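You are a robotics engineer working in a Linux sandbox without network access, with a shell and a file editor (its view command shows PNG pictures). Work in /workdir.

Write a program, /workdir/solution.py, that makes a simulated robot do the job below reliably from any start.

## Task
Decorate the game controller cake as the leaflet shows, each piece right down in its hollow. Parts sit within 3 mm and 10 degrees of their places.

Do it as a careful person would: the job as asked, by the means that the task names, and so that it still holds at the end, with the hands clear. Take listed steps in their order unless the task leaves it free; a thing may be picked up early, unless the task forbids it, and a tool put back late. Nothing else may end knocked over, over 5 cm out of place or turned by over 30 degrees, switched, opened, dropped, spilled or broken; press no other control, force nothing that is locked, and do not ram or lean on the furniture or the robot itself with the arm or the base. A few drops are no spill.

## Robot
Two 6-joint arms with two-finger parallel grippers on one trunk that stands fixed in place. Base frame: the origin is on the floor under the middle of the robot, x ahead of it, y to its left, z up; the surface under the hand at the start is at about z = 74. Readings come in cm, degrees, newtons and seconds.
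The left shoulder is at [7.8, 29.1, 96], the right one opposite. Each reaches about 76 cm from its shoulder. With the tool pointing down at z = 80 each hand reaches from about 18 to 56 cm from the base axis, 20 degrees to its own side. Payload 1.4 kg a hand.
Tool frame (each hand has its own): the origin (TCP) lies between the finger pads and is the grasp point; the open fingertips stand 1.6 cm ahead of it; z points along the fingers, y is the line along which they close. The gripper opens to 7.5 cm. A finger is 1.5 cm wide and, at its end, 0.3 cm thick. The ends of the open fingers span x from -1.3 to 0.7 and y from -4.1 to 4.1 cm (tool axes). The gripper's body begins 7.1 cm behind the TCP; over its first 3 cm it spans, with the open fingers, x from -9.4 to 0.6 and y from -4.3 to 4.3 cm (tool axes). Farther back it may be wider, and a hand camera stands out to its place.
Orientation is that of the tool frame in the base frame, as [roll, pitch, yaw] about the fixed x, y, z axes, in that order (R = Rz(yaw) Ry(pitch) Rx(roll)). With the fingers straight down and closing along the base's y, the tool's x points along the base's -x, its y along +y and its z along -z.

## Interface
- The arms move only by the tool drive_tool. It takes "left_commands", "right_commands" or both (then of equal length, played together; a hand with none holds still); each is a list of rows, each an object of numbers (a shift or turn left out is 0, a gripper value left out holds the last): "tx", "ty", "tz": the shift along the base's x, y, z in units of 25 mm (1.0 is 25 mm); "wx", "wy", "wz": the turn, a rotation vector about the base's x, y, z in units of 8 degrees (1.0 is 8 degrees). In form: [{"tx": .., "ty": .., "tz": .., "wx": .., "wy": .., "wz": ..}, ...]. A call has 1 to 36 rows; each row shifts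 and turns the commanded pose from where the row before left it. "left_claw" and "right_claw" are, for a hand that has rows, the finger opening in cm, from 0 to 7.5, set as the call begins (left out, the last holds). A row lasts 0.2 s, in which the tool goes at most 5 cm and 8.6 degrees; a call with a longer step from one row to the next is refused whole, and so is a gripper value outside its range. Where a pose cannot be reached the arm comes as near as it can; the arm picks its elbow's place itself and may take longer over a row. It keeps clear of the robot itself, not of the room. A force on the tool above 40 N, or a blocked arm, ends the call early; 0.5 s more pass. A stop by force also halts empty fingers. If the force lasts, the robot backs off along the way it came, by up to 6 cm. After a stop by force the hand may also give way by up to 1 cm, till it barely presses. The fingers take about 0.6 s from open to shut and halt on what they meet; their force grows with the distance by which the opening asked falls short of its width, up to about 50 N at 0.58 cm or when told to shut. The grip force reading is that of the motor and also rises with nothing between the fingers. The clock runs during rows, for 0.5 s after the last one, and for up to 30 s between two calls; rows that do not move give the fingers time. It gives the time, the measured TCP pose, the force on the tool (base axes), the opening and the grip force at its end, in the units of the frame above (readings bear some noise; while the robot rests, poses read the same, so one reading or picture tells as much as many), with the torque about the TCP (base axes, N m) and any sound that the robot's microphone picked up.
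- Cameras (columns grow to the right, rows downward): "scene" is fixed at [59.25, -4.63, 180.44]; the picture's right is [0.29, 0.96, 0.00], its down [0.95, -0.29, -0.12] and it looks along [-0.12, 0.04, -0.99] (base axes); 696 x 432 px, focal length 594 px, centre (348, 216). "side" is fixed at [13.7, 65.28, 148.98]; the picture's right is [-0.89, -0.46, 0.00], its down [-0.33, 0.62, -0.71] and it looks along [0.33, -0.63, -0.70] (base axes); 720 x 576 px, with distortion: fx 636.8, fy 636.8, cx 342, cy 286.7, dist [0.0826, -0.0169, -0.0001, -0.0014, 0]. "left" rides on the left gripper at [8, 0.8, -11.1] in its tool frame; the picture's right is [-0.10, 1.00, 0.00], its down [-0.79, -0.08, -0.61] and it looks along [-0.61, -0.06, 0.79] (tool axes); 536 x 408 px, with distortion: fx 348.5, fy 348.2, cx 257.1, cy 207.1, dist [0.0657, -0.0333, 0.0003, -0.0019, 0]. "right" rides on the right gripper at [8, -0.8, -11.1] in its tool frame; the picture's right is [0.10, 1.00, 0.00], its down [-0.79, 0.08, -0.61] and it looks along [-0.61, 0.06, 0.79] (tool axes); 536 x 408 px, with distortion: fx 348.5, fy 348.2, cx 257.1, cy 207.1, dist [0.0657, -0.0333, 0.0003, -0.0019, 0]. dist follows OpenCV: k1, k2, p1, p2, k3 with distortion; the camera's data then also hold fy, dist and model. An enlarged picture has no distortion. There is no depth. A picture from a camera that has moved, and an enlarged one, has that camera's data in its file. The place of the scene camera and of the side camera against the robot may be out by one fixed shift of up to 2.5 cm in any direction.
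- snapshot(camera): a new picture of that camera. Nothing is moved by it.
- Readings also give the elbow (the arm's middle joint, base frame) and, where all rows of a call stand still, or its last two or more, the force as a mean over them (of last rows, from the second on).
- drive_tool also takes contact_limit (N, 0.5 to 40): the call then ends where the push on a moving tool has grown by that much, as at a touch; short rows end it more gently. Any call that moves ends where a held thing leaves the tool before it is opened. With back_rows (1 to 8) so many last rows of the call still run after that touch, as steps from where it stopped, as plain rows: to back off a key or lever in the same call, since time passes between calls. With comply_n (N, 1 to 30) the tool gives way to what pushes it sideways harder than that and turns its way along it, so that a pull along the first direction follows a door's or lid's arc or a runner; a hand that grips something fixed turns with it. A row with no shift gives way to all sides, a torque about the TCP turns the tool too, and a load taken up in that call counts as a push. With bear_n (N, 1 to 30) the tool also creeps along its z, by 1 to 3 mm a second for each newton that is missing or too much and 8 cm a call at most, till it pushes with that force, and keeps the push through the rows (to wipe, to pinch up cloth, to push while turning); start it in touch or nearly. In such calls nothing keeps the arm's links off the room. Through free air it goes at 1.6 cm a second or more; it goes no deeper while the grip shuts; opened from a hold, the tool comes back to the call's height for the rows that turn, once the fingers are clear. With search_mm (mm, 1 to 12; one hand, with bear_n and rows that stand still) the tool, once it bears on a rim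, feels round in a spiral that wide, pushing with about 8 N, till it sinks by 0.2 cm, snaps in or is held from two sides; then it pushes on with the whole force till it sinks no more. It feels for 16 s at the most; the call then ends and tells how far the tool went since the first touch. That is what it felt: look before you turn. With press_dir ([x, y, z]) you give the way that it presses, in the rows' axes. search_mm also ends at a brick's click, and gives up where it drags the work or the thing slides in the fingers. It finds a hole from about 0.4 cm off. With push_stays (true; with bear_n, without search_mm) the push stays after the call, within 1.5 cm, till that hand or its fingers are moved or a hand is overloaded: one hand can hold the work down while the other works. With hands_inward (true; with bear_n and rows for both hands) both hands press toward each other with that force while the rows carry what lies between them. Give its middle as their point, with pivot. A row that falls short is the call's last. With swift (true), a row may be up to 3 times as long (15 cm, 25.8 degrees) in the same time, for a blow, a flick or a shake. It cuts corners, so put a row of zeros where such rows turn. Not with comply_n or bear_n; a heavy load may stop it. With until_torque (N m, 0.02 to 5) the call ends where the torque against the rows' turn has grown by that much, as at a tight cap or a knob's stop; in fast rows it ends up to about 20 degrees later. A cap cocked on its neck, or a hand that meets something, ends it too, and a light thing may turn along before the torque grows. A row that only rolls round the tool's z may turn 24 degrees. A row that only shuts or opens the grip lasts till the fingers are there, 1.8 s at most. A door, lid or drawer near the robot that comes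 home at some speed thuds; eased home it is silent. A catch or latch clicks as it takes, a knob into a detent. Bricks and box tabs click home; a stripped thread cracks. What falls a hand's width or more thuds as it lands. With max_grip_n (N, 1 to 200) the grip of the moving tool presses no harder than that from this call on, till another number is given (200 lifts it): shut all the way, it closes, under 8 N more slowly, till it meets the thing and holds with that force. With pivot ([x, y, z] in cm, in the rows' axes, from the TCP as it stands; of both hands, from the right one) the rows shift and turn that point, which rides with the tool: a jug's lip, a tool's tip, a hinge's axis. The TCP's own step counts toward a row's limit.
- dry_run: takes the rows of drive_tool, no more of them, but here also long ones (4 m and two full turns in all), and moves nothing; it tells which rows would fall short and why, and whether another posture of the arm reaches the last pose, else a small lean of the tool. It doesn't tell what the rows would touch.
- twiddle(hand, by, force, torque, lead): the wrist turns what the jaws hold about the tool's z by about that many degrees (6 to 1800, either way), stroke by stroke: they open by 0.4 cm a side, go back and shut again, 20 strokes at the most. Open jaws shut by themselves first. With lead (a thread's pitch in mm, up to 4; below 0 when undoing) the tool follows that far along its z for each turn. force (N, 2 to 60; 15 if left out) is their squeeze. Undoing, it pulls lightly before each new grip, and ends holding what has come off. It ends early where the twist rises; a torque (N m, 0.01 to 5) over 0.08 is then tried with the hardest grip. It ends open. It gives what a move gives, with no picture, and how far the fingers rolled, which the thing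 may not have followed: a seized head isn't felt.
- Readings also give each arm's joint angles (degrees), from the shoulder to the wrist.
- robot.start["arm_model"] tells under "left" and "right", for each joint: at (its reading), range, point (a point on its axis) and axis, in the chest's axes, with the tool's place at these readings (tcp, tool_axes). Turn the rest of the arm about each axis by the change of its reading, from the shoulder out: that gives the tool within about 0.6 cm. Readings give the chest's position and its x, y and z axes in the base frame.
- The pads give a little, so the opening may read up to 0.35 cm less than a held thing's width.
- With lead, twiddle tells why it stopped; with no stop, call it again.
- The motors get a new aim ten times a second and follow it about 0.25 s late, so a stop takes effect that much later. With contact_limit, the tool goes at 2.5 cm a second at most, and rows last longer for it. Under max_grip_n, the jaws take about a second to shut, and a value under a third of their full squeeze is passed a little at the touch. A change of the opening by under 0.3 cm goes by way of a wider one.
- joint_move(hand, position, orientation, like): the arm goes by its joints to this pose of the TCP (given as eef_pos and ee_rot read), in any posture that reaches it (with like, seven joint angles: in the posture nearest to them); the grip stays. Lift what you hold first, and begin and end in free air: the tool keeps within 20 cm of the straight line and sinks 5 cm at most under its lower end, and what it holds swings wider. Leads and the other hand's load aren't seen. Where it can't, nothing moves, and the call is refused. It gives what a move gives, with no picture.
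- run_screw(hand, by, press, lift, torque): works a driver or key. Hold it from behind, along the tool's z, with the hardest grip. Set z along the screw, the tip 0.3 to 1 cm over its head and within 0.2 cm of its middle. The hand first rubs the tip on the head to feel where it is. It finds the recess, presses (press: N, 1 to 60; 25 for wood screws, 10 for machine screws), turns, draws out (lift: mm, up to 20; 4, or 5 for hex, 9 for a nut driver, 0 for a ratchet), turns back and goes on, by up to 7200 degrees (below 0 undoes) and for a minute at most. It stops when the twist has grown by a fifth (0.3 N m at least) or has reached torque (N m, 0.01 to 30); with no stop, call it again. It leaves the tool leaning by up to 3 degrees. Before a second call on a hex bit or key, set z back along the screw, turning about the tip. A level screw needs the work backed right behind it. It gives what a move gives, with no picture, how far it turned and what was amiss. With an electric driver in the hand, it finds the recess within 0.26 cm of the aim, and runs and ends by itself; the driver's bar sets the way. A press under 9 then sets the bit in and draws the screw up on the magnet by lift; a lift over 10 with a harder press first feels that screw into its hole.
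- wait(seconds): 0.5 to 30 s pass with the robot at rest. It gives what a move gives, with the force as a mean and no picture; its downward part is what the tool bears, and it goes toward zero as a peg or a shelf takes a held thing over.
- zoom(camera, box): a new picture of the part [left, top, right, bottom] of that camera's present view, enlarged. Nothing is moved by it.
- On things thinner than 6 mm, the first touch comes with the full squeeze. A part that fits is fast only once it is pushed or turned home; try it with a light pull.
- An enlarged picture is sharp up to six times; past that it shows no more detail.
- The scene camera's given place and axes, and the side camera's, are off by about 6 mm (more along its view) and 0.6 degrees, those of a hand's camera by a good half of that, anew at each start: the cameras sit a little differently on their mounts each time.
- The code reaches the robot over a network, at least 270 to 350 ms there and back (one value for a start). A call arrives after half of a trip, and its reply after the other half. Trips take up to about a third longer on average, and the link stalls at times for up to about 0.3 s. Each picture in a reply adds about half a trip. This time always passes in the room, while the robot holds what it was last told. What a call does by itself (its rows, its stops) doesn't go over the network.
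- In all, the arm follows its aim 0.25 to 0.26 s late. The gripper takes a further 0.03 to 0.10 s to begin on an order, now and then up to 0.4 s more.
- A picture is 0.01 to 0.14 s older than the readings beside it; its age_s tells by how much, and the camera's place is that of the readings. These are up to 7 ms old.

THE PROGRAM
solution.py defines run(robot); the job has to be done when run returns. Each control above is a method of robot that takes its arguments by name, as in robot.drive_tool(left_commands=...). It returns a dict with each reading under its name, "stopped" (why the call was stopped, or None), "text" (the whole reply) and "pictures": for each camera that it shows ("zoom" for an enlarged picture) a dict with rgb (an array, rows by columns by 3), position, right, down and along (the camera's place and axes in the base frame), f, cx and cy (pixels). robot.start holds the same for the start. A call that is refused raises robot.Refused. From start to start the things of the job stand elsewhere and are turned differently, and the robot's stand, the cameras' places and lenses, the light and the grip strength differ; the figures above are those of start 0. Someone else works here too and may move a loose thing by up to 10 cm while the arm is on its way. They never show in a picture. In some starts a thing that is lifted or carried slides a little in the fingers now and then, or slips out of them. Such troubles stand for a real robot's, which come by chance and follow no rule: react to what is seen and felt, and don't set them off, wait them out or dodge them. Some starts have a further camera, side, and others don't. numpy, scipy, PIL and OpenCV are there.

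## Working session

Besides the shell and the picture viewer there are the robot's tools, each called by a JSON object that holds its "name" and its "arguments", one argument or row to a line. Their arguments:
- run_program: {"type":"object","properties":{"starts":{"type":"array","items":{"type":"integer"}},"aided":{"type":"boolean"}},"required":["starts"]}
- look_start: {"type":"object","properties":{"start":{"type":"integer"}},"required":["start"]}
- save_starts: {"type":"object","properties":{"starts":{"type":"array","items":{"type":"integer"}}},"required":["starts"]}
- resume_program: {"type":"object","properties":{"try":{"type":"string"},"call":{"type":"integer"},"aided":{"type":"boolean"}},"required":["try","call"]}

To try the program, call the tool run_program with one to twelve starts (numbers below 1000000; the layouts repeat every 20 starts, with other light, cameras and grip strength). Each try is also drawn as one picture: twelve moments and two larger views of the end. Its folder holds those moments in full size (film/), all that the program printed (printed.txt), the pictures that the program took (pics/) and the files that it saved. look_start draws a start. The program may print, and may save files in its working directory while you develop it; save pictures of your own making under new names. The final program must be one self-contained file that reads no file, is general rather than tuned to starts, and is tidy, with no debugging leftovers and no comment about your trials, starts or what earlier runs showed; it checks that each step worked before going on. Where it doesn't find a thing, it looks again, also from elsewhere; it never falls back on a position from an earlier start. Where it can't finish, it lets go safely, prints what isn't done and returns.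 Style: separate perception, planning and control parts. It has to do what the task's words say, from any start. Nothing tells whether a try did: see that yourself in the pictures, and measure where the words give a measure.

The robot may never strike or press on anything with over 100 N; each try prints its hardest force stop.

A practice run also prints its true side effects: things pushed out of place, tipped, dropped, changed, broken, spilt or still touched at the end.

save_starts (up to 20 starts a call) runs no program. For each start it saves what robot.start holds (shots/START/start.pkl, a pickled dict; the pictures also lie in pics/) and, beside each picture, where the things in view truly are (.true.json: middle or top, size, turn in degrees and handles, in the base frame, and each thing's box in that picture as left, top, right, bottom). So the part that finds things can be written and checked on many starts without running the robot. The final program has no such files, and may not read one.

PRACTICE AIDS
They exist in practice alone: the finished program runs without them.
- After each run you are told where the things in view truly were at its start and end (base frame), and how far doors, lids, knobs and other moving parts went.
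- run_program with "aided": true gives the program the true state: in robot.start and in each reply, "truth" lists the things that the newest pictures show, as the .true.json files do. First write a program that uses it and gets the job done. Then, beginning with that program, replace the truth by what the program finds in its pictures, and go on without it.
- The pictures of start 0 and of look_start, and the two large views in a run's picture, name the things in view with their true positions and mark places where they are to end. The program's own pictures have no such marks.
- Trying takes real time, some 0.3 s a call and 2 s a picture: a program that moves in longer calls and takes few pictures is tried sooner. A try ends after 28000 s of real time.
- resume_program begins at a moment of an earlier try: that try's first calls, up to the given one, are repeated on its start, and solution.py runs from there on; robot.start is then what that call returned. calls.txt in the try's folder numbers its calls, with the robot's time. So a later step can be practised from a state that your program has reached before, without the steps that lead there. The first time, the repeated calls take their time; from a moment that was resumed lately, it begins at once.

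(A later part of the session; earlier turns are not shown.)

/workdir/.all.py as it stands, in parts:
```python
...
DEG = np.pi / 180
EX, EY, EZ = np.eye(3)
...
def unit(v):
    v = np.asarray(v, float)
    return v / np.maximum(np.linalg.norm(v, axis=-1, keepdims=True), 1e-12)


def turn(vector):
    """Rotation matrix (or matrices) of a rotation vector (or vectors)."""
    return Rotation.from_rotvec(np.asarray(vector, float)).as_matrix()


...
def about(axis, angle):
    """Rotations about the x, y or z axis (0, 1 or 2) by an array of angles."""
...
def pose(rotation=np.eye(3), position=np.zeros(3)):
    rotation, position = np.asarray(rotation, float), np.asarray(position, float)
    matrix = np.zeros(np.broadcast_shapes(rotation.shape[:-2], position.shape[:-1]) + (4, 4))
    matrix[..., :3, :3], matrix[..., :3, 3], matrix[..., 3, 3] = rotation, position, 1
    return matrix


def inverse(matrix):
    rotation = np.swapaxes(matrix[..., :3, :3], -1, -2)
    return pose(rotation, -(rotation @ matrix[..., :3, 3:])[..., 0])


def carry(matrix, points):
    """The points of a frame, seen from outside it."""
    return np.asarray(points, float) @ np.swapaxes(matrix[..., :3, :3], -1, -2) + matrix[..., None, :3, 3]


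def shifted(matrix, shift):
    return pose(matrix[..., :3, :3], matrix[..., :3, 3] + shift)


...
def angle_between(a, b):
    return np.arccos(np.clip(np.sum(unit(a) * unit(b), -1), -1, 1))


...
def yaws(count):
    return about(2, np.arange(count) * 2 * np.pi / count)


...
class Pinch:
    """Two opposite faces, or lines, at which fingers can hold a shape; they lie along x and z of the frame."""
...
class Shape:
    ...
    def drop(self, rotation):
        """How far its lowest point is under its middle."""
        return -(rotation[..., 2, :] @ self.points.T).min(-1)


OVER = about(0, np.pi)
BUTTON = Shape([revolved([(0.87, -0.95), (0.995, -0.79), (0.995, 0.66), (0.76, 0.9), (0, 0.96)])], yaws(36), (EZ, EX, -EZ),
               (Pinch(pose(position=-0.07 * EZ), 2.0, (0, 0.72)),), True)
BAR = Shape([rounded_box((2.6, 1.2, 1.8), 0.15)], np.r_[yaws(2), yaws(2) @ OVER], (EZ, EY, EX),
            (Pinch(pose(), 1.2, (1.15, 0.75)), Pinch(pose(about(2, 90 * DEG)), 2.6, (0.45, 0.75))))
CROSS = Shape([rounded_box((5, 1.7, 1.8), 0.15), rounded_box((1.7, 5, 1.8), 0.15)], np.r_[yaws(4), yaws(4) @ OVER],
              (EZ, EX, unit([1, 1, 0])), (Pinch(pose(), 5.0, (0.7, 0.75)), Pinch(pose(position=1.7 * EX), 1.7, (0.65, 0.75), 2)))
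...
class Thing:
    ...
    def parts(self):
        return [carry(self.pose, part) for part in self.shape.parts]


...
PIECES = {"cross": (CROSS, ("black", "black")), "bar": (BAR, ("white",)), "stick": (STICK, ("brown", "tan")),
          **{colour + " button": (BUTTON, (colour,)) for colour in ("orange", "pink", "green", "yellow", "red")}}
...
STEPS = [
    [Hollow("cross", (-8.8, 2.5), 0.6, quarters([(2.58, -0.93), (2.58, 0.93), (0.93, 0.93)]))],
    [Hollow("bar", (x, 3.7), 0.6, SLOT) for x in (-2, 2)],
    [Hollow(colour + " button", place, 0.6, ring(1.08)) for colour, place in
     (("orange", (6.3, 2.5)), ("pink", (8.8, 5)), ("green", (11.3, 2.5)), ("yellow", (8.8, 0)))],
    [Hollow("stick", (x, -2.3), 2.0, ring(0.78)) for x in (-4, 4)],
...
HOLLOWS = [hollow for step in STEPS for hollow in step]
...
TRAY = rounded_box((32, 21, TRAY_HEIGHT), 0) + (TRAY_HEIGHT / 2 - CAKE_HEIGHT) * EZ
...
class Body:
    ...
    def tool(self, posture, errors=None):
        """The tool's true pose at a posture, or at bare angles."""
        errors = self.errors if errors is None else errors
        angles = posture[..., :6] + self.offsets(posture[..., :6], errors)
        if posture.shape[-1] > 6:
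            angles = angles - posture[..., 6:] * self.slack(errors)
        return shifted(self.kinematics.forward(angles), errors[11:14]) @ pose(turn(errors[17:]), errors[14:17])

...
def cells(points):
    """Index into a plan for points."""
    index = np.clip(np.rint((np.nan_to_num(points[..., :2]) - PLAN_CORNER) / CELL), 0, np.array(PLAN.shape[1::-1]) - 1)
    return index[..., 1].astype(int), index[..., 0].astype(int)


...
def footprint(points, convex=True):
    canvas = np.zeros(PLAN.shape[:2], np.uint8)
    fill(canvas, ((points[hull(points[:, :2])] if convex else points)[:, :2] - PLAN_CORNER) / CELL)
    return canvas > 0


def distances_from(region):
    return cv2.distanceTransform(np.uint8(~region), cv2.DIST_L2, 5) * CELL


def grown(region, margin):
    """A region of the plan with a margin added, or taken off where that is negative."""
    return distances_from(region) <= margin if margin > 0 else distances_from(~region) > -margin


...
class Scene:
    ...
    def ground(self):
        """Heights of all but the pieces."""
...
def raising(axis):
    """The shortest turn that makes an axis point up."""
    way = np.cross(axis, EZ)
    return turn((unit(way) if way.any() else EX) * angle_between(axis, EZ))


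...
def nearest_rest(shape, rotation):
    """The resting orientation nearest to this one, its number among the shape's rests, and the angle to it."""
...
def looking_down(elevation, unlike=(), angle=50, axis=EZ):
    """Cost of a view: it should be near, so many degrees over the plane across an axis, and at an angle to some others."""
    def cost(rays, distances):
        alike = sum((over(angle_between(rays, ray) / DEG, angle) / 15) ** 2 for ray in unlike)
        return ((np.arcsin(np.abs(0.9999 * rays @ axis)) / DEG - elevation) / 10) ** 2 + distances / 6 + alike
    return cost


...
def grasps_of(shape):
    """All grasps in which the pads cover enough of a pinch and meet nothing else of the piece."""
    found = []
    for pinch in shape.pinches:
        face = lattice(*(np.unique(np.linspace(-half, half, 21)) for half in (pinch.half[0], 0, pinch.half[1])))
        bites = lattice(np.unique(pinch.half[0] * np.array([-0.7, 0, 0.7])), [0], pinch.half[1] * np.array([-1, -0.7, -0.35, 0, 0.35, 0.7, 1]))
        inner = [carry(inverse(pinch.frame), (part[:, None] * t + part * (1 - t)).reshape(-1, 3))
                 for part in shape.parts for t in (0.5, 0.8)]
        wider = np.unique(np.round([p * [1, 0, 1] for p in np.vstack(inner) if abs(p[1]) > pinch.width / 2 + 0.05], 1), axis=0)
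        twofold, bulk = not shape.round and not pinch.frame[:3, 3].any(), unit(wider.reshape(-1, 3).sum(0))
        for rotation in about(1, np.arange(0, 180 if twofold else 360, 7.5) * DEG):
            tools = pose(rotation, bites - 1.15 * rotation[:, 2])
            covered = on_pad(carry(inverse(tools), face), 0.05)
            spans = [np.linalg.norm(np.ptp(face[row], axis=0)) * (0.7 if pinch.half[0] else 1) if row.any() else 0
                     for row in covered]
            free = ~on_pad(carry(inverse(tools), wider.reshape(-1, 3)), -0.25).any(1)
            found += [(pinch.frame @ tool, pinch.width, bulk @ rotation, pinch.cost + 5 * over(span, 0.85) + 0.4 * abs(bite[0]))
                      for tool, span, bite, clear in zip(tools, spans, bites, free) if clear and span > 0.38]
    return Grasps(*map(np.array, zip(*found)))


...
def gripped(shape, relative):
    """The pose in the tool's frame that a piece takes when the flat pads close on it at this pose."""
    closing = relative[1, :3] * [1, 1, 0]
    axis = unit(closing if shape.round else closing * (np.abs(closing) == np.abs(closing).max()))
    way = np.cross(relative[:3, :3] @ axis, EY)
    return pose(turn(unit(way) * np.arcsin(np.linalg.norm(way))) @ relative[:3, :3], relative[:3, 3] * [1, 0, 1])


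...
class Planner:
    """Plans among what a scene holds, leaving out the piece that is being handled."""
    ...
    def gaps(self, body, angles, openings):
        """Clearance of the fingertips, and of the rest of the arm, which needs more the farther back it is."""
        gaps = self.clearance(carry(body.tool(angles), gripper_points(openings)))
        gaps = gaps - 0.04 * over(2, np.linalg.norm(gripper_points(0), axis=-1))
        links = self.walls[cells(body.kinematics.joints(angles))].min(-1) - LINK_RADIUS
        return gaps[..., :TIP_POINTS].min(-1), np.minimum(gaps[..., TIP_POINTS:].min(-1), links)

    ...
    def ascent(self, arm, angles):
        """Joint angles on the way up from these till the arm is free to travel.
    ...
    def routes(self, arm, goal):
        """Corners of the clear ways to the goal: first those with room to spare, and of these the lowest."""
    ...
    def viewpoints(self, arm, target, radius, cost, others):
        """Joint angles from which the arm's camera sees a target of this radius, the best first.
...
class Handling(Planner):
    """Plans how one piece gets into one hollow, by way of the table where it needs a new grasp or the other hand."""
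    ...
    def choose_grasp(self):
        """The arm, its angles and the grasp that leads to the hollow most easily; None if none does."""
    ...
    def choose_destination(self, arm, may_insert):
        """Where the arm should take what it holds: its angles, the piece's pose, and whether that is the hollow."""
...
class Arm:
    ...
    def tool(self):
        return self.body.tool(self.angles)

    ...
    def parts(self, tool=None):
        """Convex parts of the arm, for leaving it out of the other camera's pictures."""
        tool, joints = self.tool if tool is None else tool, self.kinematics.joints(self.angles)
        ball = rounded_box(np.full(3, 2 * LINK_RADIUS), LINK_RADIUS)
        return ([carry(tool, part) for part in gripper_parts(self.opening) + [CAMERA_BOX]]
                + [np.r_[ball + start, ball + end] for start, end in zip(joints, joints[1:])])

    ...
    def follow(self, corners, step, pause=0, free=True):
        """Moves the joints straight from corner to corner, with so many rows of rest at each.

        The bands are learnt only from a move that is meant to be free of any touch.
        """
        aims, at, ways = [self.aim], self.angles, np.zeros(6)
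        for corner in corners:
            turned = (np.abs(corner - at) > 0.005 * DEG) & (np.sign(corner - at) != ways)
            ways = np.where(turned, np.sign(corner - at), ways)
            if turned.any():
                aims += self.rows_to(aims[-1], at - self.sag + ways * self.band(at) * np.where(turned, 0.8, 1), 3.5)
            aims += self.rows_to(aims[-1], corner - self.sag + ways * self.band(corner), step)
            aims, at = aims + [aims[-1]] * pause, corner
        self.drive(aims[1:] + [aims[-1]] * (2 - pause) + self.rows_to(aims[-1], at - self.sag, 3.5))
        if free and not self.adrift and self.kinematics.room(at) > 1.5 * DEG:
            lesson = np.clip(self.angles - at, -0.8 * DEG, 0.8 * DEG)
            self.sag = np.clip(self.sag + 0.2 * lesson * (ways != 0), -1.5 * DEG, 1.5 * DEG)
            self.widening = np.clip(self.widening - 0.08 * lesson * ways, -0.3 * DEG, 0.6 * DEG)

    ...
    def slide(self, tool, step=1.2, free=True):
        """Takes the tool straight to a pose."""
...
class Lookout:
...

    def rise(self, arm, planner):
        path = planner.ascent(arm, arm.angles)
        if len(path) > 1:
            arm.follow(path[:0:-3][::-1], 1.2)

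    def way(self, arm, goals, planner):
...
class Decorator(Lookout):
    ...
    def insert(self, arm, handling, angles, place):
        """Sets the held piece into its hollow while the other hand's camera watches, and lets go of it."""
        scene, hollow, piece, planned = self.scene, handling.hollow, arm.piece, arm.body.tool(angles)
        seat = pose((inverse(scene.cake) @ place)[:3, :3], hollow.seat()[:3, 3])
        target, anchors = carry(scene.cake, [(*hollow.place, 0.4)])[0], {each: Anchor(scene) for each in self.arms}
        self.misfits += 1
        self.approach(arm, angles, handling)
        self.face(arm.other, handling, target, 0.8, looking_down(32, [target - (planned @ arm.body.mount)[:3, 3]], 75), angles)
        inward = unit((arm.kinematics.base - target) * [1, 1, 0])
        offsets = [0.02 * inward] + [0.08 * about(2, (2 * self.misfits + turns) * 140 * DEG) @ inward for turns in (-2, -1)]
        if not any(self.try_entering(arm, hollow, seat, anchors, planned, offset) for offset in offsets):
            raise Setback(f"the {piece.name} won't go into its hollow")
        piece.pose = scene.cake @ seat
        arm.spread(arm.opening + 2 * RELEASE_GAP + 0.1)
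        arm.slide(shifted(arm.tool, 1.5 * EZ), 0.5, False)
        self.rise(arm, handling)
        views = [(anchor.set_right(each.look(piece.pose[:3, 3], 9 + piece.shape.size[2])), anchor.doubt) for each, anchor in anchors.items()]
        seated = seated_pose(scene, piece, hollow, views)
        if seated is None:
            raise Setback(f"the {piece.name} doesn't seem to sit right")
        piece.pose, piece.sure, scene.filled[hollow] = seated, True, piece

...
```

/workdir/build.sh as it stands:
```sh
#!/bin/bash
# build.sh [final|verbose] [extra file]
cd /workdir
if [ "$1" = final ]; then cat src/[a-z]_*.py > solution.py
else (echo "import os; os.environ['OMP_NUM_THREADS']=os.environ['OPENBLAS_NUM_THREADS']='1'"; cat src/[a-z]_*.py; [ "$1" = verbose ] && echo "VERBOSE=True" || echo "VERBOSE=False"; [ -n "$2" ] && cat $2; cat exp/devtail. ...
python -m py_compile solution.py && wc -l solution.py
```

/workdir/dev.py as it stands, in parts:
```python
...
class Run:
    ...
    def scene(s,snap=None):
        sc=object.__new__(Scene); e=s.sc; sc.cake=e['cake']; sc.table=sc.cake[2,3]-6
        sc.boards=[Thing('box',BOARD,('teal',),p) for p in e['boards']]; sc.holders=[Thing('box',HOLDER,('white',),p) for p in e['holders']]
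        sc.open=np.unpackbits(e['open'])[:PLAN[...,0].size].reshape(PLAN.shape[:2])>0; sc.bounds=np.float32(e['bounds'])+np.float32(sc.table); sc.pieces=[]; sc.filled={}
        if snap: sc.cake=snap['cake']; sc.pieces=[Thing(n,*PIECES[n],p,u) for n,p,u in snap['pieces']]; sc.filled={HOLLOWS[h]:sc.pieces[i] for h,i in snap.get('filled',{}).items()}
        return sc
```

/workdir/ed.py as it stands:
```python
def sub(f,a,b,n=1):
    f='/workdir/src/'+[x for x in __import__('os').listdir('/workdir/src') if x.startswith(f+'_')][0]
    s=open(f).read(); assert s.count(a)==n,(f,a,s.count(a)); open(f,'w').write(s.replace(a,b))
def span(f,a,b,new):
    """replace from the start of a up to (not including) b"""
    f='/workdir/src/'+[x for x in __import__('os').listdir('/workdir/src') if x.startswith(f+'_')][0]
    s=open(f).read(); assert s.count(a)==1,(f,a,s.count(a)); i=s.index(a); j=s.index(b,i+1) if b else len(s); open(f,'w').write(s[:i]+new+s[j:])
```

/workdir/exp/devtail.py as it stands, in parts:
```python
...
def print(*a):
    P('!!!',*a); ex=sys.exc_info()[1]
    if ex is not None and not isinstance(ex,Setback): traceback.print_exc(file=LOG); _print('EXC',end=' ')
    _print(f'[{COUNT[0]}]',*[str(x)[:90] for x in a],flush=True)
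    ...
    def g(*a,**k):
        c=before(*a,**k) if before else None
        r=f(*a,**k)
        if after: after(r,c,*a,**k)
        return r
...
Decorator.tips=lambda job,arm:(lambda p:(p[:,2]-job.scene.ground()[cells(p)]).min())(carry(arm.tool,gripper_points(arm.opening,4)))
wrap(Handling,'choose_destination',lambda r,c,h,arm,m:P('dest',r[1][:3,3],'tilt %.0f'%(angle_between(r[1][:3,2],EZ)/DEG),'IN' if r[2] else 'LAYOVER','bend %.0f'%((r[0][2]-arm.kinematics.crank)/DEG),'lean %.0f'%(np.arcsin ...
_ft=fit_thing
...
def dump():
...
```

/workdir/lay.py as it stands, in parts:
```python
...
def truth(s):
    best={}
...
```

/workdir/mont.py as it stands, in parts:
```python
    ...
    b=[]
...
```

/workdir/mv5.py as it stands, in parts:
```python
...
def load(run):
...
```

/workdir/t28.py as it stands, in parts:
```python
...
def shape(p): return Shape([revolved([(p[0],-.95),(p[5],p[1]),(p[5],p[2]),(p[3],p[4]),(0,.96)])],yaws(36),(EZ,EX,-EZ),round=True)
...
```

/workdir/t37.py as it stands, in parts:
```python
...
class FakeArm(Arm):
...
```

```bash
cd /workdir; python - <<'E'
from ed import *
sub('h','''            self.sag = np.clip(self.sag + 0.2 * lesson * (ways != 0), -1.5 * DEG, 1.5 * DEG)
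''','''            crept = np.abs(lesson) > 0.35 * DEG
            self.sag = np.clip(self.sag + np.where(ways != 0, 0.2, 0.7 * crept) * lesson, -1.5 * DEG, 1.5 * DEG)
''')
sub('h','''        The bands are learnt only from a move that is meant to be free of any touch.
''','''        The bands are learnt from where the joints stop or creep to, if the move is meant to be free of any touch.
''')
sub('i','''    def rise(self, arm, planner):
        path = planner.ascent(arm, arm.angles)
        if len(path) > 1:
            arm.follow(path[:0:-3][::-1], 1.2)
''','''    def rise(self, arm, planner, step=1.2):
        path = planner.ascent(arm, arm.angles)
        if len(path) > 1:
            arm.follow(path[:0:-3][::-1], step)
''')
sub('i','''        arm.slide(shifted(arm.tool, 1.5 * EZ), 0.5, False)
        self.rise(arm, handling)
''','''        self.rise(arm, handling, 0.5)
''')
sub('b','''OVER = about(0, np.pi)
''','''OVER = about(0, np.pi)
ENDWISE = pose(about(0, 90 * DEG))  # pinched by top and bottom, a piece can only be taken to where there is more room
''')
sub('b','''               (Pinch(pose(position=-0.07 * EZ), 2.0, (0, 0.72)),), True)''','''               (Pinch(pose(position=-0.07 * EZ), 2.0, (0, 0.72)), Pinch(ENDWISE, 1.9, (0.5, 0.5), 1),
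                Pinch(ENDWISE @ pose(OVER), 1.9, (0.5, 0.5), 1)), True)''')
sub('b','''Pinch(pose(about(2, 90 * DEG)), 2.6, (0.45, 0.75))))''','''Pinch(pose(about(2, 90 * DEG)), 2.6, (0.45, 0.75)),
             Pinch(ENDWISE, 1.8, (1.15, 0.45), 1)))''')
sub('g','''        twofold, bulk = not shape.round and not pinch.frame[:3, 3].any(), unit(wider.reshape(-1, 3).sum(0))
        for rotation in about(1, np.arange(0, 180 if twofold else 360, 7.5) * DEG):
''','''        bulk = unit(wider.reshape(-1, 3).sum(0))
        symmetry = np.sum(np.isclose(shape.alike @ pinch.frame[:3, 1::2], pinch.frame[:3, 1::2]).all((1, 2)))
        for rotation in about(1, np.arange(0, 360 / symmetry - 3, 7.5) * DEG):
''')
sub('g','''    closing = relative[1, :3] * [1, 1, 0]
    axis = unit(closing if shape.round else closing * (np.abs(closing) == np.abs(closing).max()))
''','''    closing = relative[1, :3]
    largest = np.abs(closing) == np.abs(closing).max()
    axis = unit(closing * ([1, 1, 0] if shape.round and not largest[2] else largest))
''')
E
cat > t43.py <<'E'
from t37 import *
# random placements near fixtures: does the planner find a grasp?
rng=np.random.default_rng(int(sys.argv[1])); N=int(sys.argv[2]); near=float(sys.argv[3])
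runs=sorted(glob.glob('runs/02[24]_start*')); out=[]
print([(n,len(grasps_of(PIECES[n][0]).costs)) for n in('cross','bar','stick','red button')])
for it in range(N):
    run=runs[rng.integers(len(runs))]; R=Run(run); A={h:FakeArm(h,R.B[h]) for h in R.B}; A['left'].other,A['right'].other=A['right'],A['left']
    sc=R.scene(); g=sc.ground(); hollow=HOLLOWS[rng.choice([0,0,1,2,3,5,7,8])]; shape=PIECES[hollow.piece][0]; rest=rng.choice(3,p=[.35,.5,.15] if shape is not CROSS else [.8,.15,.05])
    while True:
        rot=about(2,rng.uniform(0,7))@raising(shape.rests[rest]); xy=np.array([rng.uniform(33,68),rng.uniform(-52,55),0]); z=g[cells(xy)]
        pl=pose(rot,np.r_[xy[:2],z+shape.drop(rot)]); fp=footprint(carry(pl,shape.points)); d=distances_from(g>z+.3)[fp].min()
        if z<sc.table+1.1 and sc.open[fp].all() and 0<d<near and g[fp].min()>z-.1: break
    piece=Thing(hollow.piece,*PIECES[hollow.piece],pl,True); sc.pieces=[piece]; t=time.time()
    H=Handling(sc,list(A.values()),piece,hollow,[]); c=H.choose_grasp(); t=time.time()-t
    out.append(c is not None)
    if c is None or t>12: print(it,run[5:],hollow.piece,'rest',rest,pl[:3,3]-[0,0,sc.table],'gap %.2f'%d,'high %.1f'%(g[grown(fp,2)].max()-z),'FAIL' if c is None else 'ok','%.1f s'%t,flush=True); pickle.dump((run,HOLLOWS.index(hollow),pl),open('/tmp/case%s_%d.pkl'%(sys.argv[1],it),'wb'))
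print(np.mean(out))
E
export OMP_NUM_THREADS=1 OPENBLAS_NUM_THREADS=1; (timeout 560 python t43.py 1 120 1.2 > /tmp/a1.txt 2>&1 &); timeout 560 python t43.py 2 120 1.2; sleep 15; cat /tmp/a1.txt
```

```text
[('cross', 707), ('bar', 1512), ('stick', 465), ('red button', 368)]
1 024_start52 orange button rest 1 [52.91 50.78  0.99] gap 1.00 high 100.0 ok 13.1 s
5 024_start52 stick rest 1 [ 38.56 -24.5    1.26] gap 1.05 high 0.9 ok 15.1 s
9 024_start43 orange button rest 1 [59.33 36.5   1.99] gap 0.50 high 1.8 ok 12.8 s
11 024_start52 stick rest 1 [65.37  3.13  1.26] gap 0.75 high 0.9 FAIL 0.4 s
16 022_start1 stick rest 2 [64.6  -9.42  2.45] gap 0.25 high 2.2 ok 16.7 s
24 024_start51 stick rest 2 [65.44 -6.01  2.45] gap 1.00 high 0.9 ok 15.1 s
26 022_start15 green button rest 1 [66.96 13.56  0.99] gap 0.75 high 2.2 ok 13.8 s
27 024_start46 bar rest 0 [63.63 25.31  0.9 ] gap 1.00 high 1.0 ok 12.1 s
28 022_start1 orange button rest 1 [65.36 -3.32  1.  ] gap 0.75 high 2.2 FAIL 0.4 s
36 024_start48 green button rest 2 [40.   24.52  0.96] gap 0.35 high 1.0 ok 13.6 s
41 024_start52 stick rest 1 [45.75 50.56  1.26] gap 0.75 high 100.0 ok 16.3 s
42 024_start48 cross rest 0 [ 63.83 -29.63   0.9 ] gap 0.75 high 1.0 ok 12.5 s
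43 024_start48 orange button rest 2 [60.59  7.65  1.86] gap 0.50 high 5.1 FAIL 0.8 s
46 022_start13 stick rest 1 [53.4  36.05  1.26] gap 0.50 high 1.0 ok 13.9 s
50 022_start19 stick rest 1 [65.94 -0.86  1.26] gap 1.05 high 0.9 FAIL 0.5 s
56 024_start45 green button rest 1 [59.16 29.74  1.99] gap 0.25 high 1.8 ok 12.7 s
59 022_start13 orange button rest 2 [52.55 54.32  0.96] gap 1.00 high 37.1 ok 12.7 s
61 024_start54 stick rest 1 [66.71 -0.84  1.26] gap 1.00 high 0.9 FAIL 0.5 s
62 024_start52 cross rest 0 [67.02 -7.81  0.9 ] gap 1.00 high 1.9 FAIL 0.3 s
65 024_start52 green button rest 1 [40.95 -5.16  0.99] gap 0.25 high 0.9 ok 13.4 s
75 022_start17 cross rest 2 [62.15 35.19  2.31] gap 0.25 high 1.0 FAIL 0.1 s
77 024_start52 green button rest 0 [62.8  23.45  0.95] gap 1.00 high 1.0 ok 13.2 s
80 024_start52 green button rest 1 [ 39.92 -19.1    0.99] gap 0.50 high 2.2 ok 12.6 s
81 024_start51 bar rest 2 [63.89  2.94  1.3 ] gap 0.25 high 0.9 FAIL 10.4 s
82 022_start1 green button rest 1 [64.   -0.44  1.  ] gap 0.25 high 0.9 FAIL 0.2 s
87 024_start54 cross rest 1 [65.67  3.69  2.5 ] gap 0.50 high 0.9 FAIL 0.3 s
92 024_start52 orange button rest 1 [53.45 15.06  1.99] gap 0.50 high 1.8 ok 12.1 s
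99 024_start43 orange button rest 1 [45.2  17.17  0.99] gap 1.00 high 0.9 ok 13.2 s
100 022_start19 green button rest 1 [60.79 34.61  1.99] gap 0.50 high 1.8 ok 12.2 s
101 022_start19 orange button rest 2 [64.38 12.62  0.96] gap 1.00 high 0.9 ok 12.6 s
102 024_start51 cross rest 0 [ 67.87 -12.44   0.9 ] gap 0.75 high 2.2 FAIL 0.5 s
109 024_start54 cross rest 0 [66.93 -1.16  0.9 ] gap 0.75 high 2.2 FAIL 0.4 s
112 024_start46 orange button rest 1 [59.06 13.01  0.99] gap 0.75 high 1.0 ok 13.5 s
[('cross', 707), ('bar', 1512), ('stick', 465), ('red button', 368)]
0 024_start43 orange button rest 2 [61.97 -8.22  0.96] gap 0.25 high 1.0 ok 12.1 s
6 024_start51 stick rest 1 [64.94  3.12  1.26] gap 0.75 high 0.9 ok 14.4 s
10 022_start15 stick rest 1 [37.8   7.49  1.26] gap 0.25 high 2.2 ok 15.2 s
14 022_start1 orange button rest 1 [49.5  41.27  1.  ] gap 0.25 high 1.0 ok 14.4 s
17 022_start1 stick rest 2 [54.32 37.5   2.45] gap 0.25 high 1.0 ok 16.7 s
19 024_start46 green button rest 2 [61.94 33.7   0.96] gap 0.35 high 1.0 ok 13.9 s
22 022_start1 stick rest 1 [ 63.03 -19.09   1.26] gap 0.50 high 1.5 ok 15.8 s
26 024_start51 orange button rest 2 [ 40.51 -17.91   0.96] gap 0.25 high 2.2 ok 13.5 s
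30 024_start51 orange button rest 1 [ 40.98 -30.65   0.99] gap 0.50 high 1.0 ok 13.0 s
34 022_start15 stick rest 1 [52.69 29.93  2.26] gap 0.50 high 1.8 ok 15.5 s
39 022_start13 stick rest 2 [ 49.04 -43.1    2.45] gap 0.50 high 1.0 ok 15.2 s
40 024_start54 cross rest 0 [66.81  0.27  0.9 ] gap 1.00 high 1.9 FAIL 0.4 s
43 022_start1 orange button rest 1 [64.55  8.23  1.  ] gap 0.75 high 0.9 FAIL 0.3 s
48 022_start1 stick rest 2 [63.07 21.92  2.45] gap 0.90 high 0.9 ok 15.4 s
49 022_start19 stick rest 1 [65.04  6.26  1.26] gap 0.75 high 0.9 FAIL 0.4 s
50 022_start0 stick rest 2 [ 59.42 -38.01   2.45] gap 0.75 high 1.0 ok 15.3 s
51 024_start46 cross rest 2 [ 66.33 -11.08   2.31] gap 0.55 high 2.2 FAIL 0.1 s
53 024_start46 green button rest 1 [ 60.2  -19.26   1.89] gap 0.55 high 5.1 ok 13.9 s
54 024_start43 stick rest 1 [ 63.98 -45.91   1.26] gap 0.75 high 100.0 ok 14.4 s
56 022_start15 orange button rest 1 [43.87 17.96  0.99] gap 0.75 high 2.2 ok 13.6 s
57 024_start43 stick rest 2 [64.28  3.98  2.45] gap 0.50 high 2.2 ok 13.5 s
58 024_start54 orange button rest 1 [ 63.78 -24.68   0.99] gap 1.00 high 1.0 ok 13.0 s
59 024_start54 cross rest 0 [67.2   3.04  0.9 ] gap 0.75 high 2.2 FAIL 0.4 s
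60 024_start48 stick rest 2 [64.96 34.05  2.45] gap 1.10 high 1.5 ok 17.1 s
61 022_start1 stick rest 2 [38.93  0.77  2.45] gap 1.00 high 0.9 ok 17.0 s
68 022_start0 orange button rest 0 [62.49  2.3   1.85] gap 0.50 high 5.1 FAIL 0.6 s
69 024_start54 green button rest 1 [61.45 18.78  0.99] gap 0.25 high 1.0 ok 12.5 s
71 022_start15 orange button rest 1 [ 40.97 -35.95   0.99] gap 0.55 high 1.0 ok 12.5 s
73 022_start17 stick rest 1 [ 66.24 -12.82   1.26] gap 0.50 high 1.0 FAIL 0.4 s
74 024_start45 stick rest 2 [67.12  0.17  2.45] gap 0.75 high 2.2 ok 14.5 s
79 022_start17 green button rest 2 [62.04 26.17  0.96] gap 0.80 high 0.9 ok 12.6 s
83 024_start45 orange button rest 2 [59.16 29.75  1.96] gap 0.25 high 1.8 ok 12.5 s
86 022_start0 stick rest 1 [66.52  5.82  1.26] gap 0.50 high 0.9 FAIL 0.4 s
```

```bash
cd /workdir; cat lay.py | head -20; python - <<'E'
import pickle,numpy as np,cv2
from dev import *
P=[];im=np.full((520,1300,3),255,np.uint8)
for s in range(20):
    T=pickle.load(open(f'shots/{s}/start.pkl','rb'))['truth']
    cake=[t for t in T if 'controller' in t['name']][0]; C=pose(about(2,cake['yaw']*DEG),cake['centre'])
    pcs=[t for t in T if any(w in t['name'] for w in('sugar','thumb'))]; B=[t for t in T if 'board' in t['name']]
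    xy=np.array([t['centre'][:2] for t in pcs]); D=np.linalg.norm(xy[:,None]-xy,axis=2)+99*np.eye(len(xy))
    loc=carry(inverse(C),[t['centre'] for t in pcs]); dt=np.linalg.norm(np.maximum(np.abs(loc[:,:2])-[16,10.5],0),axis=1)
    mid=np.mean([b['centre'][1] for b in B])
    print(s,cake['centre'][:2],cake['yaw'],[(b['name'][0],b['centre'][:2],b['yaw']) for b in B],'minpair %.1f'%D.min(),'to tray %.1f'%dt.min(),len(pcs))
    for t in pcs:
        b=[b for b in B if b['name'][0]==('b' if 'button' in t['name'] else 's')][0]
        col=(0,0,255) if 'button' in t['name'] else (0,0,0) if 'cross' in t['name'] else (255,0,0) if 'bar' in t['name'] else (0,150,0)
        yb=t['centre'][1]-b['centre'][1]+(-30 if 'button' in t['name'] else 30)
        cv2.circle(im,(int(650-10*yb),int(800-10*t['centre'][0])),4,col,-1)
for y in(-30,30): cv2.rectangle(im,(int(650-10*(y+8.5)),800-610),(int(650-10*(y-8.5)),800-420),(120,120,0),1)
cv2.imwrite('view/a.png',im)
E
```

```text
from dev import *
def truth(s):
    best={}
    for f in sorted(glob.glob(f'shots/{s}/pics/*.true.json')):
        T=json.load(open(f))['things']
        for t in T: best[(t['name'],tuple(t['centre']))]=t
    return list(best.values())
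if __name__=='__main__':
  for s in range(20):
    o=[]
    for t in truth(s):
        n=t['name'].replace('sugar ','').replace(' button','').replace('chocolate thumb ','').replace('controller ','').replace('button board','BB').replace('stick board','SB')
        c=t['centre']; o.append(f"{n}({c[0]:.0f},{c[1]:.0f},{c[2]-74:.1f})"+(f"y{t['yaw']:.0f}" if n in('cake','BB','SB') or 'leaf' in n else '')+(f"t{t['tilt']}" if t['tilt'] else ''))
    print(s,' '.join(o))Traceback (most recent call last):
  File "<stdin>", line 5, in <module>
KeyError: 'truth'
```

View /workdir/view/a.png

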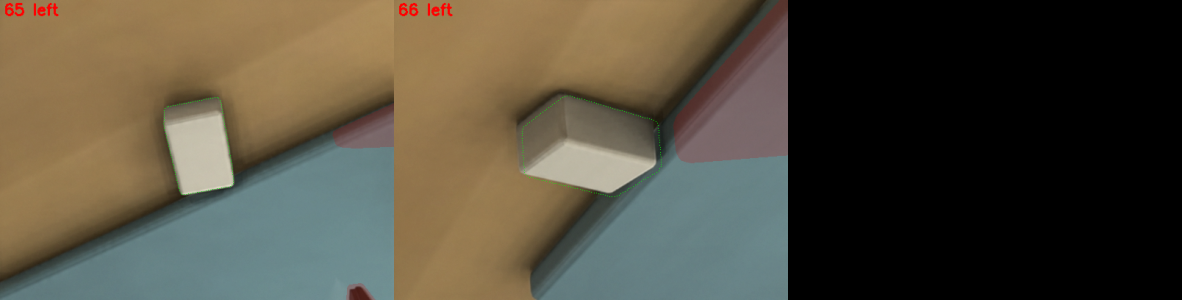

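```bash
cd /workdir; python - <<'E'
from lay import *
P=[];im=np.full((520,1300,3),255,np.uint8)
for s in range(20):
    T=truth(s)
    cake=[t for t in T if 'controller' in t['name']][0]; C=pose(about(2,cake['yaw']*DEG),cake['centre'])
    pcs=[t for t in T if any(w in t['name'] for w in('sugar','thumb'))]; B=[t for t in T if 'board' in t['name'] and t['name'][0] in 'bs']
    xy=np.array([t['centre'][:2] for t in pcs]); D=np.linalg.norm(xy[:,None]-xy,axis=2)+99*np.eye(len(xy))
    loc=carry(inverse(C),[t['centre'] for t in pcs]); dt=np.linalg.norm(np.maximum(np.abs(loc[:,:2])-[16,10.5],0),axis=1)
    print(s,cake['centre'][:2],cake['yaw'],[(b['name'][0],b['centre'][1]) for b in B],'minpair %.1f'%D.min(),'to tray %.1f'%dt.min(),len(pcs),'y %.0f %.0f'%(xy[:,1].min(),xy[:,1].max()))
    for t in pcs:
        b=[b for b in B if b['name'][0]==('b' if 'button' in t['name'] else 's')][0]
        col=(0,0,255) if 'button' in t['name'] else (0,0,0) if 'cross' in t['name'] else (255,0,0) if 'bar' in t['name'] else (0,150,0)
        yb=t['centre'][1]-b['centre'][1]+(-30 if 'button' in t['name'] else 30)
        cv2.circle(im,(int(650-10*yb),int(800-10*t['centre'][0])),4,col,-1 if not t['tilt'] else 1)
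for y in(-30,30): cv2.rectangle(im,(int(650-10*(y+8.5)),800-610),(int(650-10*(y-8.5)),800-420),(120,120,0),1)
cv2.imwrite('view/a.png',im)
E
```

```text
0 [52.2, 2.0] -88.0 [('s', 30.7), ('b', -26.5)] minpair 4.9 to tray 1.6 10 y -37 39
1 [53.3, 2.0] 89.0 [('s', 29.9), ('b', -26.5)] minpair 4.7 to tray 3.7 10 y -34 42
2 [52.8, -1.9] -88.0 [('b', -31.5), ('s', 24.5)] minpair 7.3 to tray 3.4 10 y -44 37
3 [46.6, 4.4] -178.0 [('b', -16.5), ('s', 34.6)] minpair 4.7 to tray 4.1 10 y -27 53
4 [45.7, -9.5] 172.0 [('b', -36.5)] minpair 6.9 to tray 4.0 10 y -47 32Traceback (most recent call last):
  File "<stdin>", line 11, in <module>
IndexError: list index out of range
```

View /workdir/view/a.png

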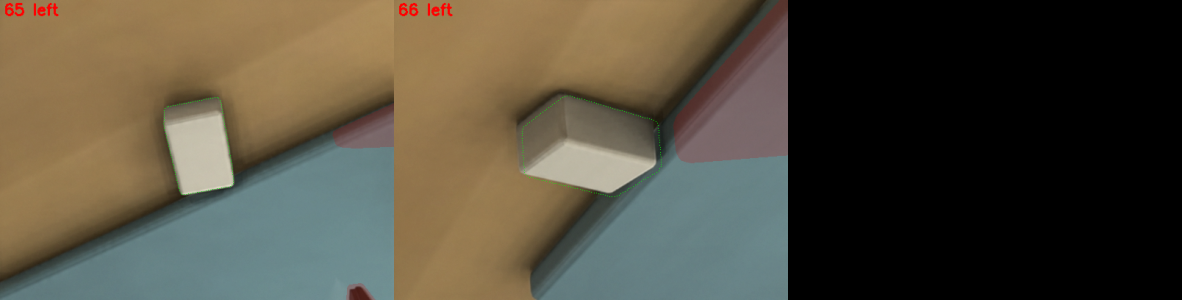

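```bash
cd /workdir; python - <<'E'
from lay import *
P=[];im=np.full((520,1300,3),255,np.uint8)
for s in range(20):
    T=truth(s)
    cake=[t for t in T if 'controller' in t['name']][0]; C=pose(about(2,cake['yaw']*DEG),cake['centre'])
    pcs=[t for t in T if any(w in t['name'] for w in('sugar','thumb'))]; B={t['name'][0]:t['centre'][1] for t in T if 'board' in t['name'] and t['name'][0] in 'bs'}
    B.setdefault('s',B['b']+56)
    xy=np.array([t['centre'][:2] for t in pcs]); D=np.linalg.norm(xy[:,None]-xy,axis=2)+99*np.eye(len(xy))
    loc=carry(inverse(C),[t['centre'] for t in pcs]); dt=np.linalg.norm(np.maximum(np.abs(loc[:,:2])-[16,10.5],0),axis=1)
    if s>4: print(s,cake['centre'][:2],cake['yaw'],B,'minpair %.1f'%D.min(),'to tray %.1f'%dt.min(),len(pcs),'y %.0f %.0f'%(xy[:,1].min(),xy[:,1].max()))
    for t in pcs:
        b=B['b' if 'button' in t['name'] else 's']
        col=(0,0,255) if 'button' in t['name'] else (0,0,0) if 'cross' in t['name'] else (255,0,0) if 'bar' in t['name'] else (0,150,0)
        yb=t['centre'][1]-b+(-30 if 'button' in t['name'] else 30)
        cv2.circle(im,(int(650-10*yb),int(800-10*t['centre'][0])),4,col,-1 if not t['tilt'] else 1)
for y in(-30,30): cv2.rectangle(im,(int(650-10*(y+8.5)),800-610),(int(650-10*(y-8.5)),800-420),(120,120,0),1)
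cv2.imwrite('view/b.png',im)
E
```

```text
5 [47.2, 5.1] -91.0 {'b': -21.5, 's': 34.5} minpair 5.3 to tray 5.4 10 y -35 46
6 [52.5, -4.6] -87.0 {'b': -31.5, 's': 24.5} minpair 7.0 to tray 3.2 10 y -36 36
7 [52.8, 1.2] -91.0 {'b': -26.5, 's': 30.4} minpair 4.0 to tray 4.3 10 y -39 38
8 [51.7, 7.0] -91.0 {'b': -21.5, 's': 34.5} minpair 7.3 to tray 4.3 10 y -30 46
9 [40.4, 13.5] 172.0 {'s': 39.5, 'b': -16.5} minpair 3.9 to tray 6.5 10 y -24 51
10 [51.7, 2.3] -85.0 {'b': -26.5, 's': 29.5} minpair 4.9 to tray 5.2 10 y -32 38
11 [51.5, -8.5] -90.0 {'b': -36.5, 's': 19.5} minpair 3.7 to tray 1.9 10 y -40 30
12 [52.4, -7.5] -93.0 {'s': 19.5, 'b': -36.5} minpair 4.6 to tray 4.9 10 y -48 32
13 [42.0, -7.0] 14.0 {'b': -31.6, 's': 25.9} minpair 5.8 to tray 6.7 10 y -44 38
14 [51.9, 0.8] -87.0 {'b': -26.5, 's': 29.5} minpair 4.8 to tray 3.3 10 y -35 41
15 [52.2, 0.2] -88.0 {'b': -26.8, 's': 27.9} minpair 3.9 to tray 4.3 10 y -32 39
16 [42.5, 1.3] -80.0 {'b': -26.5, 's': 29.5} minpair 6.6 to tray 5.0 10 y -38 42
17 [51.5, 6.5] -90.0 {'b': -21.0, 's': 34.9} minpair 8.9 to tray 2.7 10 y -35 46
18 [52.4, 1.8] -88.0 {'b': -26.5, 's': 29.6} minpair 6.3 to tray 4.1 10 y -30 33
19 [51.5, 11.5] -90.0 {'s': 39.1, 'b': -17.4} minpair 5.2 to tray 2.9 10 y -29 52
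```

View /workdir/view/b.png

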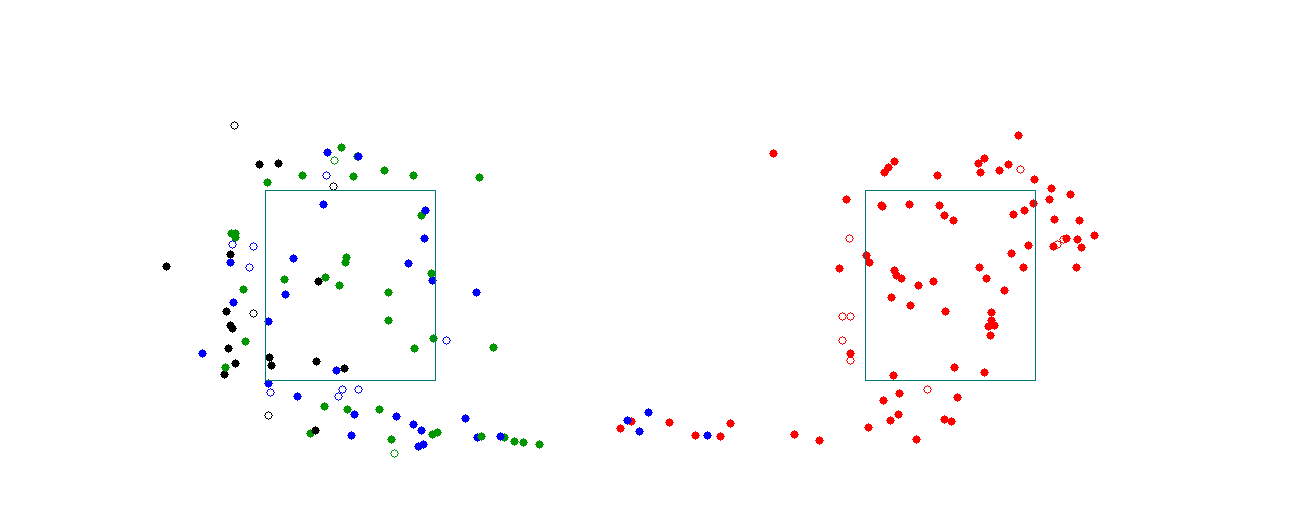

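```bash
cd /workdir; cat > t44.py <<'E'
from t37 import *
# random layouts: does the planner get every piece into its hollow?
def dense(shape):
    out=[]
    for p in shape.parts:
        r=np.random.default_rng(0); a,b=r.integers(len(p),size=(2,1500)); t=r.random((1500,1)); out+=[p,p[a]*t+p[b]*(1-t)]
    return np.vstack(out)
def settle_on(g,shape,rot,xy):
    pts=dense(shape)
    def h(r): q=pts@r.T; return (g[cells(q+xy)]-q[:,2]).max()
    for st in(8,4,2,1):
        for _ in range(12):
            c=[turn(st*DEG*w)@rot for w in yaws(12)[:,:,0]]; hs=[h(r) for r in c]
            if min(hs)<h(rot)-.004: rot=c[int(np.argmin(hs))]
            else: break
    return pose(rot,np.r_[xy[:2],h(rot)])
def layout(seed):
    rng=np.random.default_rng(seed); runs=sorted(glob.glob('runs/022_start*')+glob.glob('runs/024_start*')+['runs/023_start%d'%s for s in(42,44,56)])
    run=runs[rng.integers(len(runs))]; R=Run(run); A={h:FakeArm(h,R.B[h]) for h in R.B}; A['left'].other,A['right'].other=A['right'],A['left']
    sc=R.scene(); g=sc.ground(); tray=distances_from(footprint(carry(sc.cake,TRAY))); hold=distances_from(footprint(sc.holders[0].parts()[0]))
    ys=sorted(b.pose[1,3] for b in sc.boards)
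    for name in [h.piece for h in HOLLOWS]+['red button']:
        shape=PIECES[name][0]
        while True:
            s=-1 if 'button' in name else 1; xy=np.array([rng.uniform(35,66),ys[s>0]+s*rng.uniform(-30,13),0])
            if abs(xy[1]-ys[s>0])>13 and xy[0]>39: continue
            rest=rng.choice(3,p=[.75,.2,.05] if shape is not CROSS else [1,0,0]); rot=about(2,rng.uniform(0,7))@raising(shape.rests[rest])
            fp=footprint(carry(pose(rot,xy),shape.points))
            if tray[fp].min()<.6 or hold[fp].min()<.3 or not grown(sc.open,-1)[fp].all() or any(np.linalg.norm(p.pose[:2,3]-xy[:2])<max(3.7,p.shape.radius+shape.radius) for p in sc.pieces): continue
            pl=pose(rot,np.r_[xy[:2],g[fp].max()+shape.drop(rot)])
            if np.ptp(g[fp])>.3: pl=settle_on(g,shape,rot,xy)
            if shape.round and nearest_rest(shape,pl[:3,:3])[2]>8*DEG and rng.random()<.8: continue
            sc.pieces.append(Thing(name,*PIECES[name],pl,True)); break
    return run,sc,list(A.values())
def chain(sc,arms,hollow,piece,say):
    log=[]
    for step in range(6):
        for a in arms: a.read,a.piece,a.opening=a.home,None,7.5
        P=Planner(sc,piece)
        if not any(len(P.viewpoints(a,piece.pose[:3,3],piece.shape.radius,looking_down(60),a.other.home)) for a in arms): return 'NO VIEW',log
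        H=Handling(sc,arms,piece,hollow,[]); c=H.choose_grasp()
        if c is None: return 'NO GRASP',log
        a,q,gr=c; a.opening=gr.widths[0]+1.3; top=H.ascent(a,q)[-1]
        if next(H.routes(a,top),None) is None: return 'NO WAY TO PICK',log
        a.read=q; tips,rest=H.gaps(a.body,q,a.opening); a.opening=gr.widths[0]; a.piece,a.grasp,a.hold=piece,gr,gripped(piece.shape,inverse(a.tool)@piece.pose)
        a.read=H.ascent(a,q)[-1]; q2,place,final=H.choose_destination(a,True); top=H.ascent(a,q2)[-1]
        log.append('%s w%.1f tips %.2f rest %.2f bend %.0f/%.0f'%('lr'[arms.index(a)],gr.widths[0],tips,rest,(q[2]-a.kinematics.crank)/DEG,(q2[2]-a.kinematics.crank)/DEG))
        if next(H.routes(a,top),None) is None: return 'NO WAY TO PUT',log
        if final:
            a.read=top; target=carry(sc.cake,[(*hollow.place,.4)])[0]
            V=H.viewpoints(a.other,target,.8,looking_down(32,[target-(a.body.tool(q2)@a.body.mount)[:3,3]],75),q2)
            piece.pose=sc.cake@hollow.seat()
            return ('ok' if any(next(H.routes(a.other,v),None) is not None for v in V[:6]) else 'NO WATCHER'),log
        piece.pose=pose(nearest_rest(piece.shape,place[:3,:3])[0],place[:3,3]); piece.pose[2,3]=sc.ground()[cells(place[:3,3])]+piece.shape.drop(piece.pose[:3,:3])
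    return 'ENDLESS',log
if __name__=='__main__':
  for seed in range(int(sys.argv[1]),int(sys.argv[2])):
    run,sc,arms=layout(seed); n=[]
    for hollow in [h for step in STEPS for h in sorted(step,key=lambda h:-(sc.cake@h.seat())[0,3])]:
        seat=sc.cake@hollow.seat(); piece=min((p for p in sc.pieces if p.name==hollow.piece and p not in sc.filled.values()),key=lambda p:np.linalg.norm(p.pose[:3,3]-seat[:3,3])); p0=piece.pose.copy()
        try: r,log=chain(sc,arms,hollow,piece,False)
        except Setback as e: r,log=str(e),[]
        n.append(len(log))
        if r!='ok' or len(log)>3: print('  ',seed,HOLLOWS.index(hollow),hollow.piece,p0[:3,3]-[0,0,sc.table],'tilt %.0f'%(angle_between(p0[:3,2],EZ)/DEG),r,log)
        piece.pose=seat; sc.filled[hollow]=piece
    print(seed,run[5:],n,flush=True)
E
export OMP_NUM_THREADS=1 OPENBLAS_NUM_THREADS=1; time python t44.py 0 2; ./build.sh dev; (nohup nice python t44.py 2 150 > /tmp/chain1.txt 2>&1 &) ; pkill -f "free -m"
```

```text
   0 3 orange button [ 46.89 -49.84   0.96] tilt 180 NO WAY TO PUT ['r w2.0 tips 0.82 rest 0.97 bend 118/73']
0 024_start51 [1, 1, 2, 1, 1, 1, 1, 1, 1]
1 023_start44 [1, 2, 1, 1, 1, 1, 1, 2, 2]
2376 solution.py
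real	1m21.190s
user	1m18.955s
sys	0m0.812s
```

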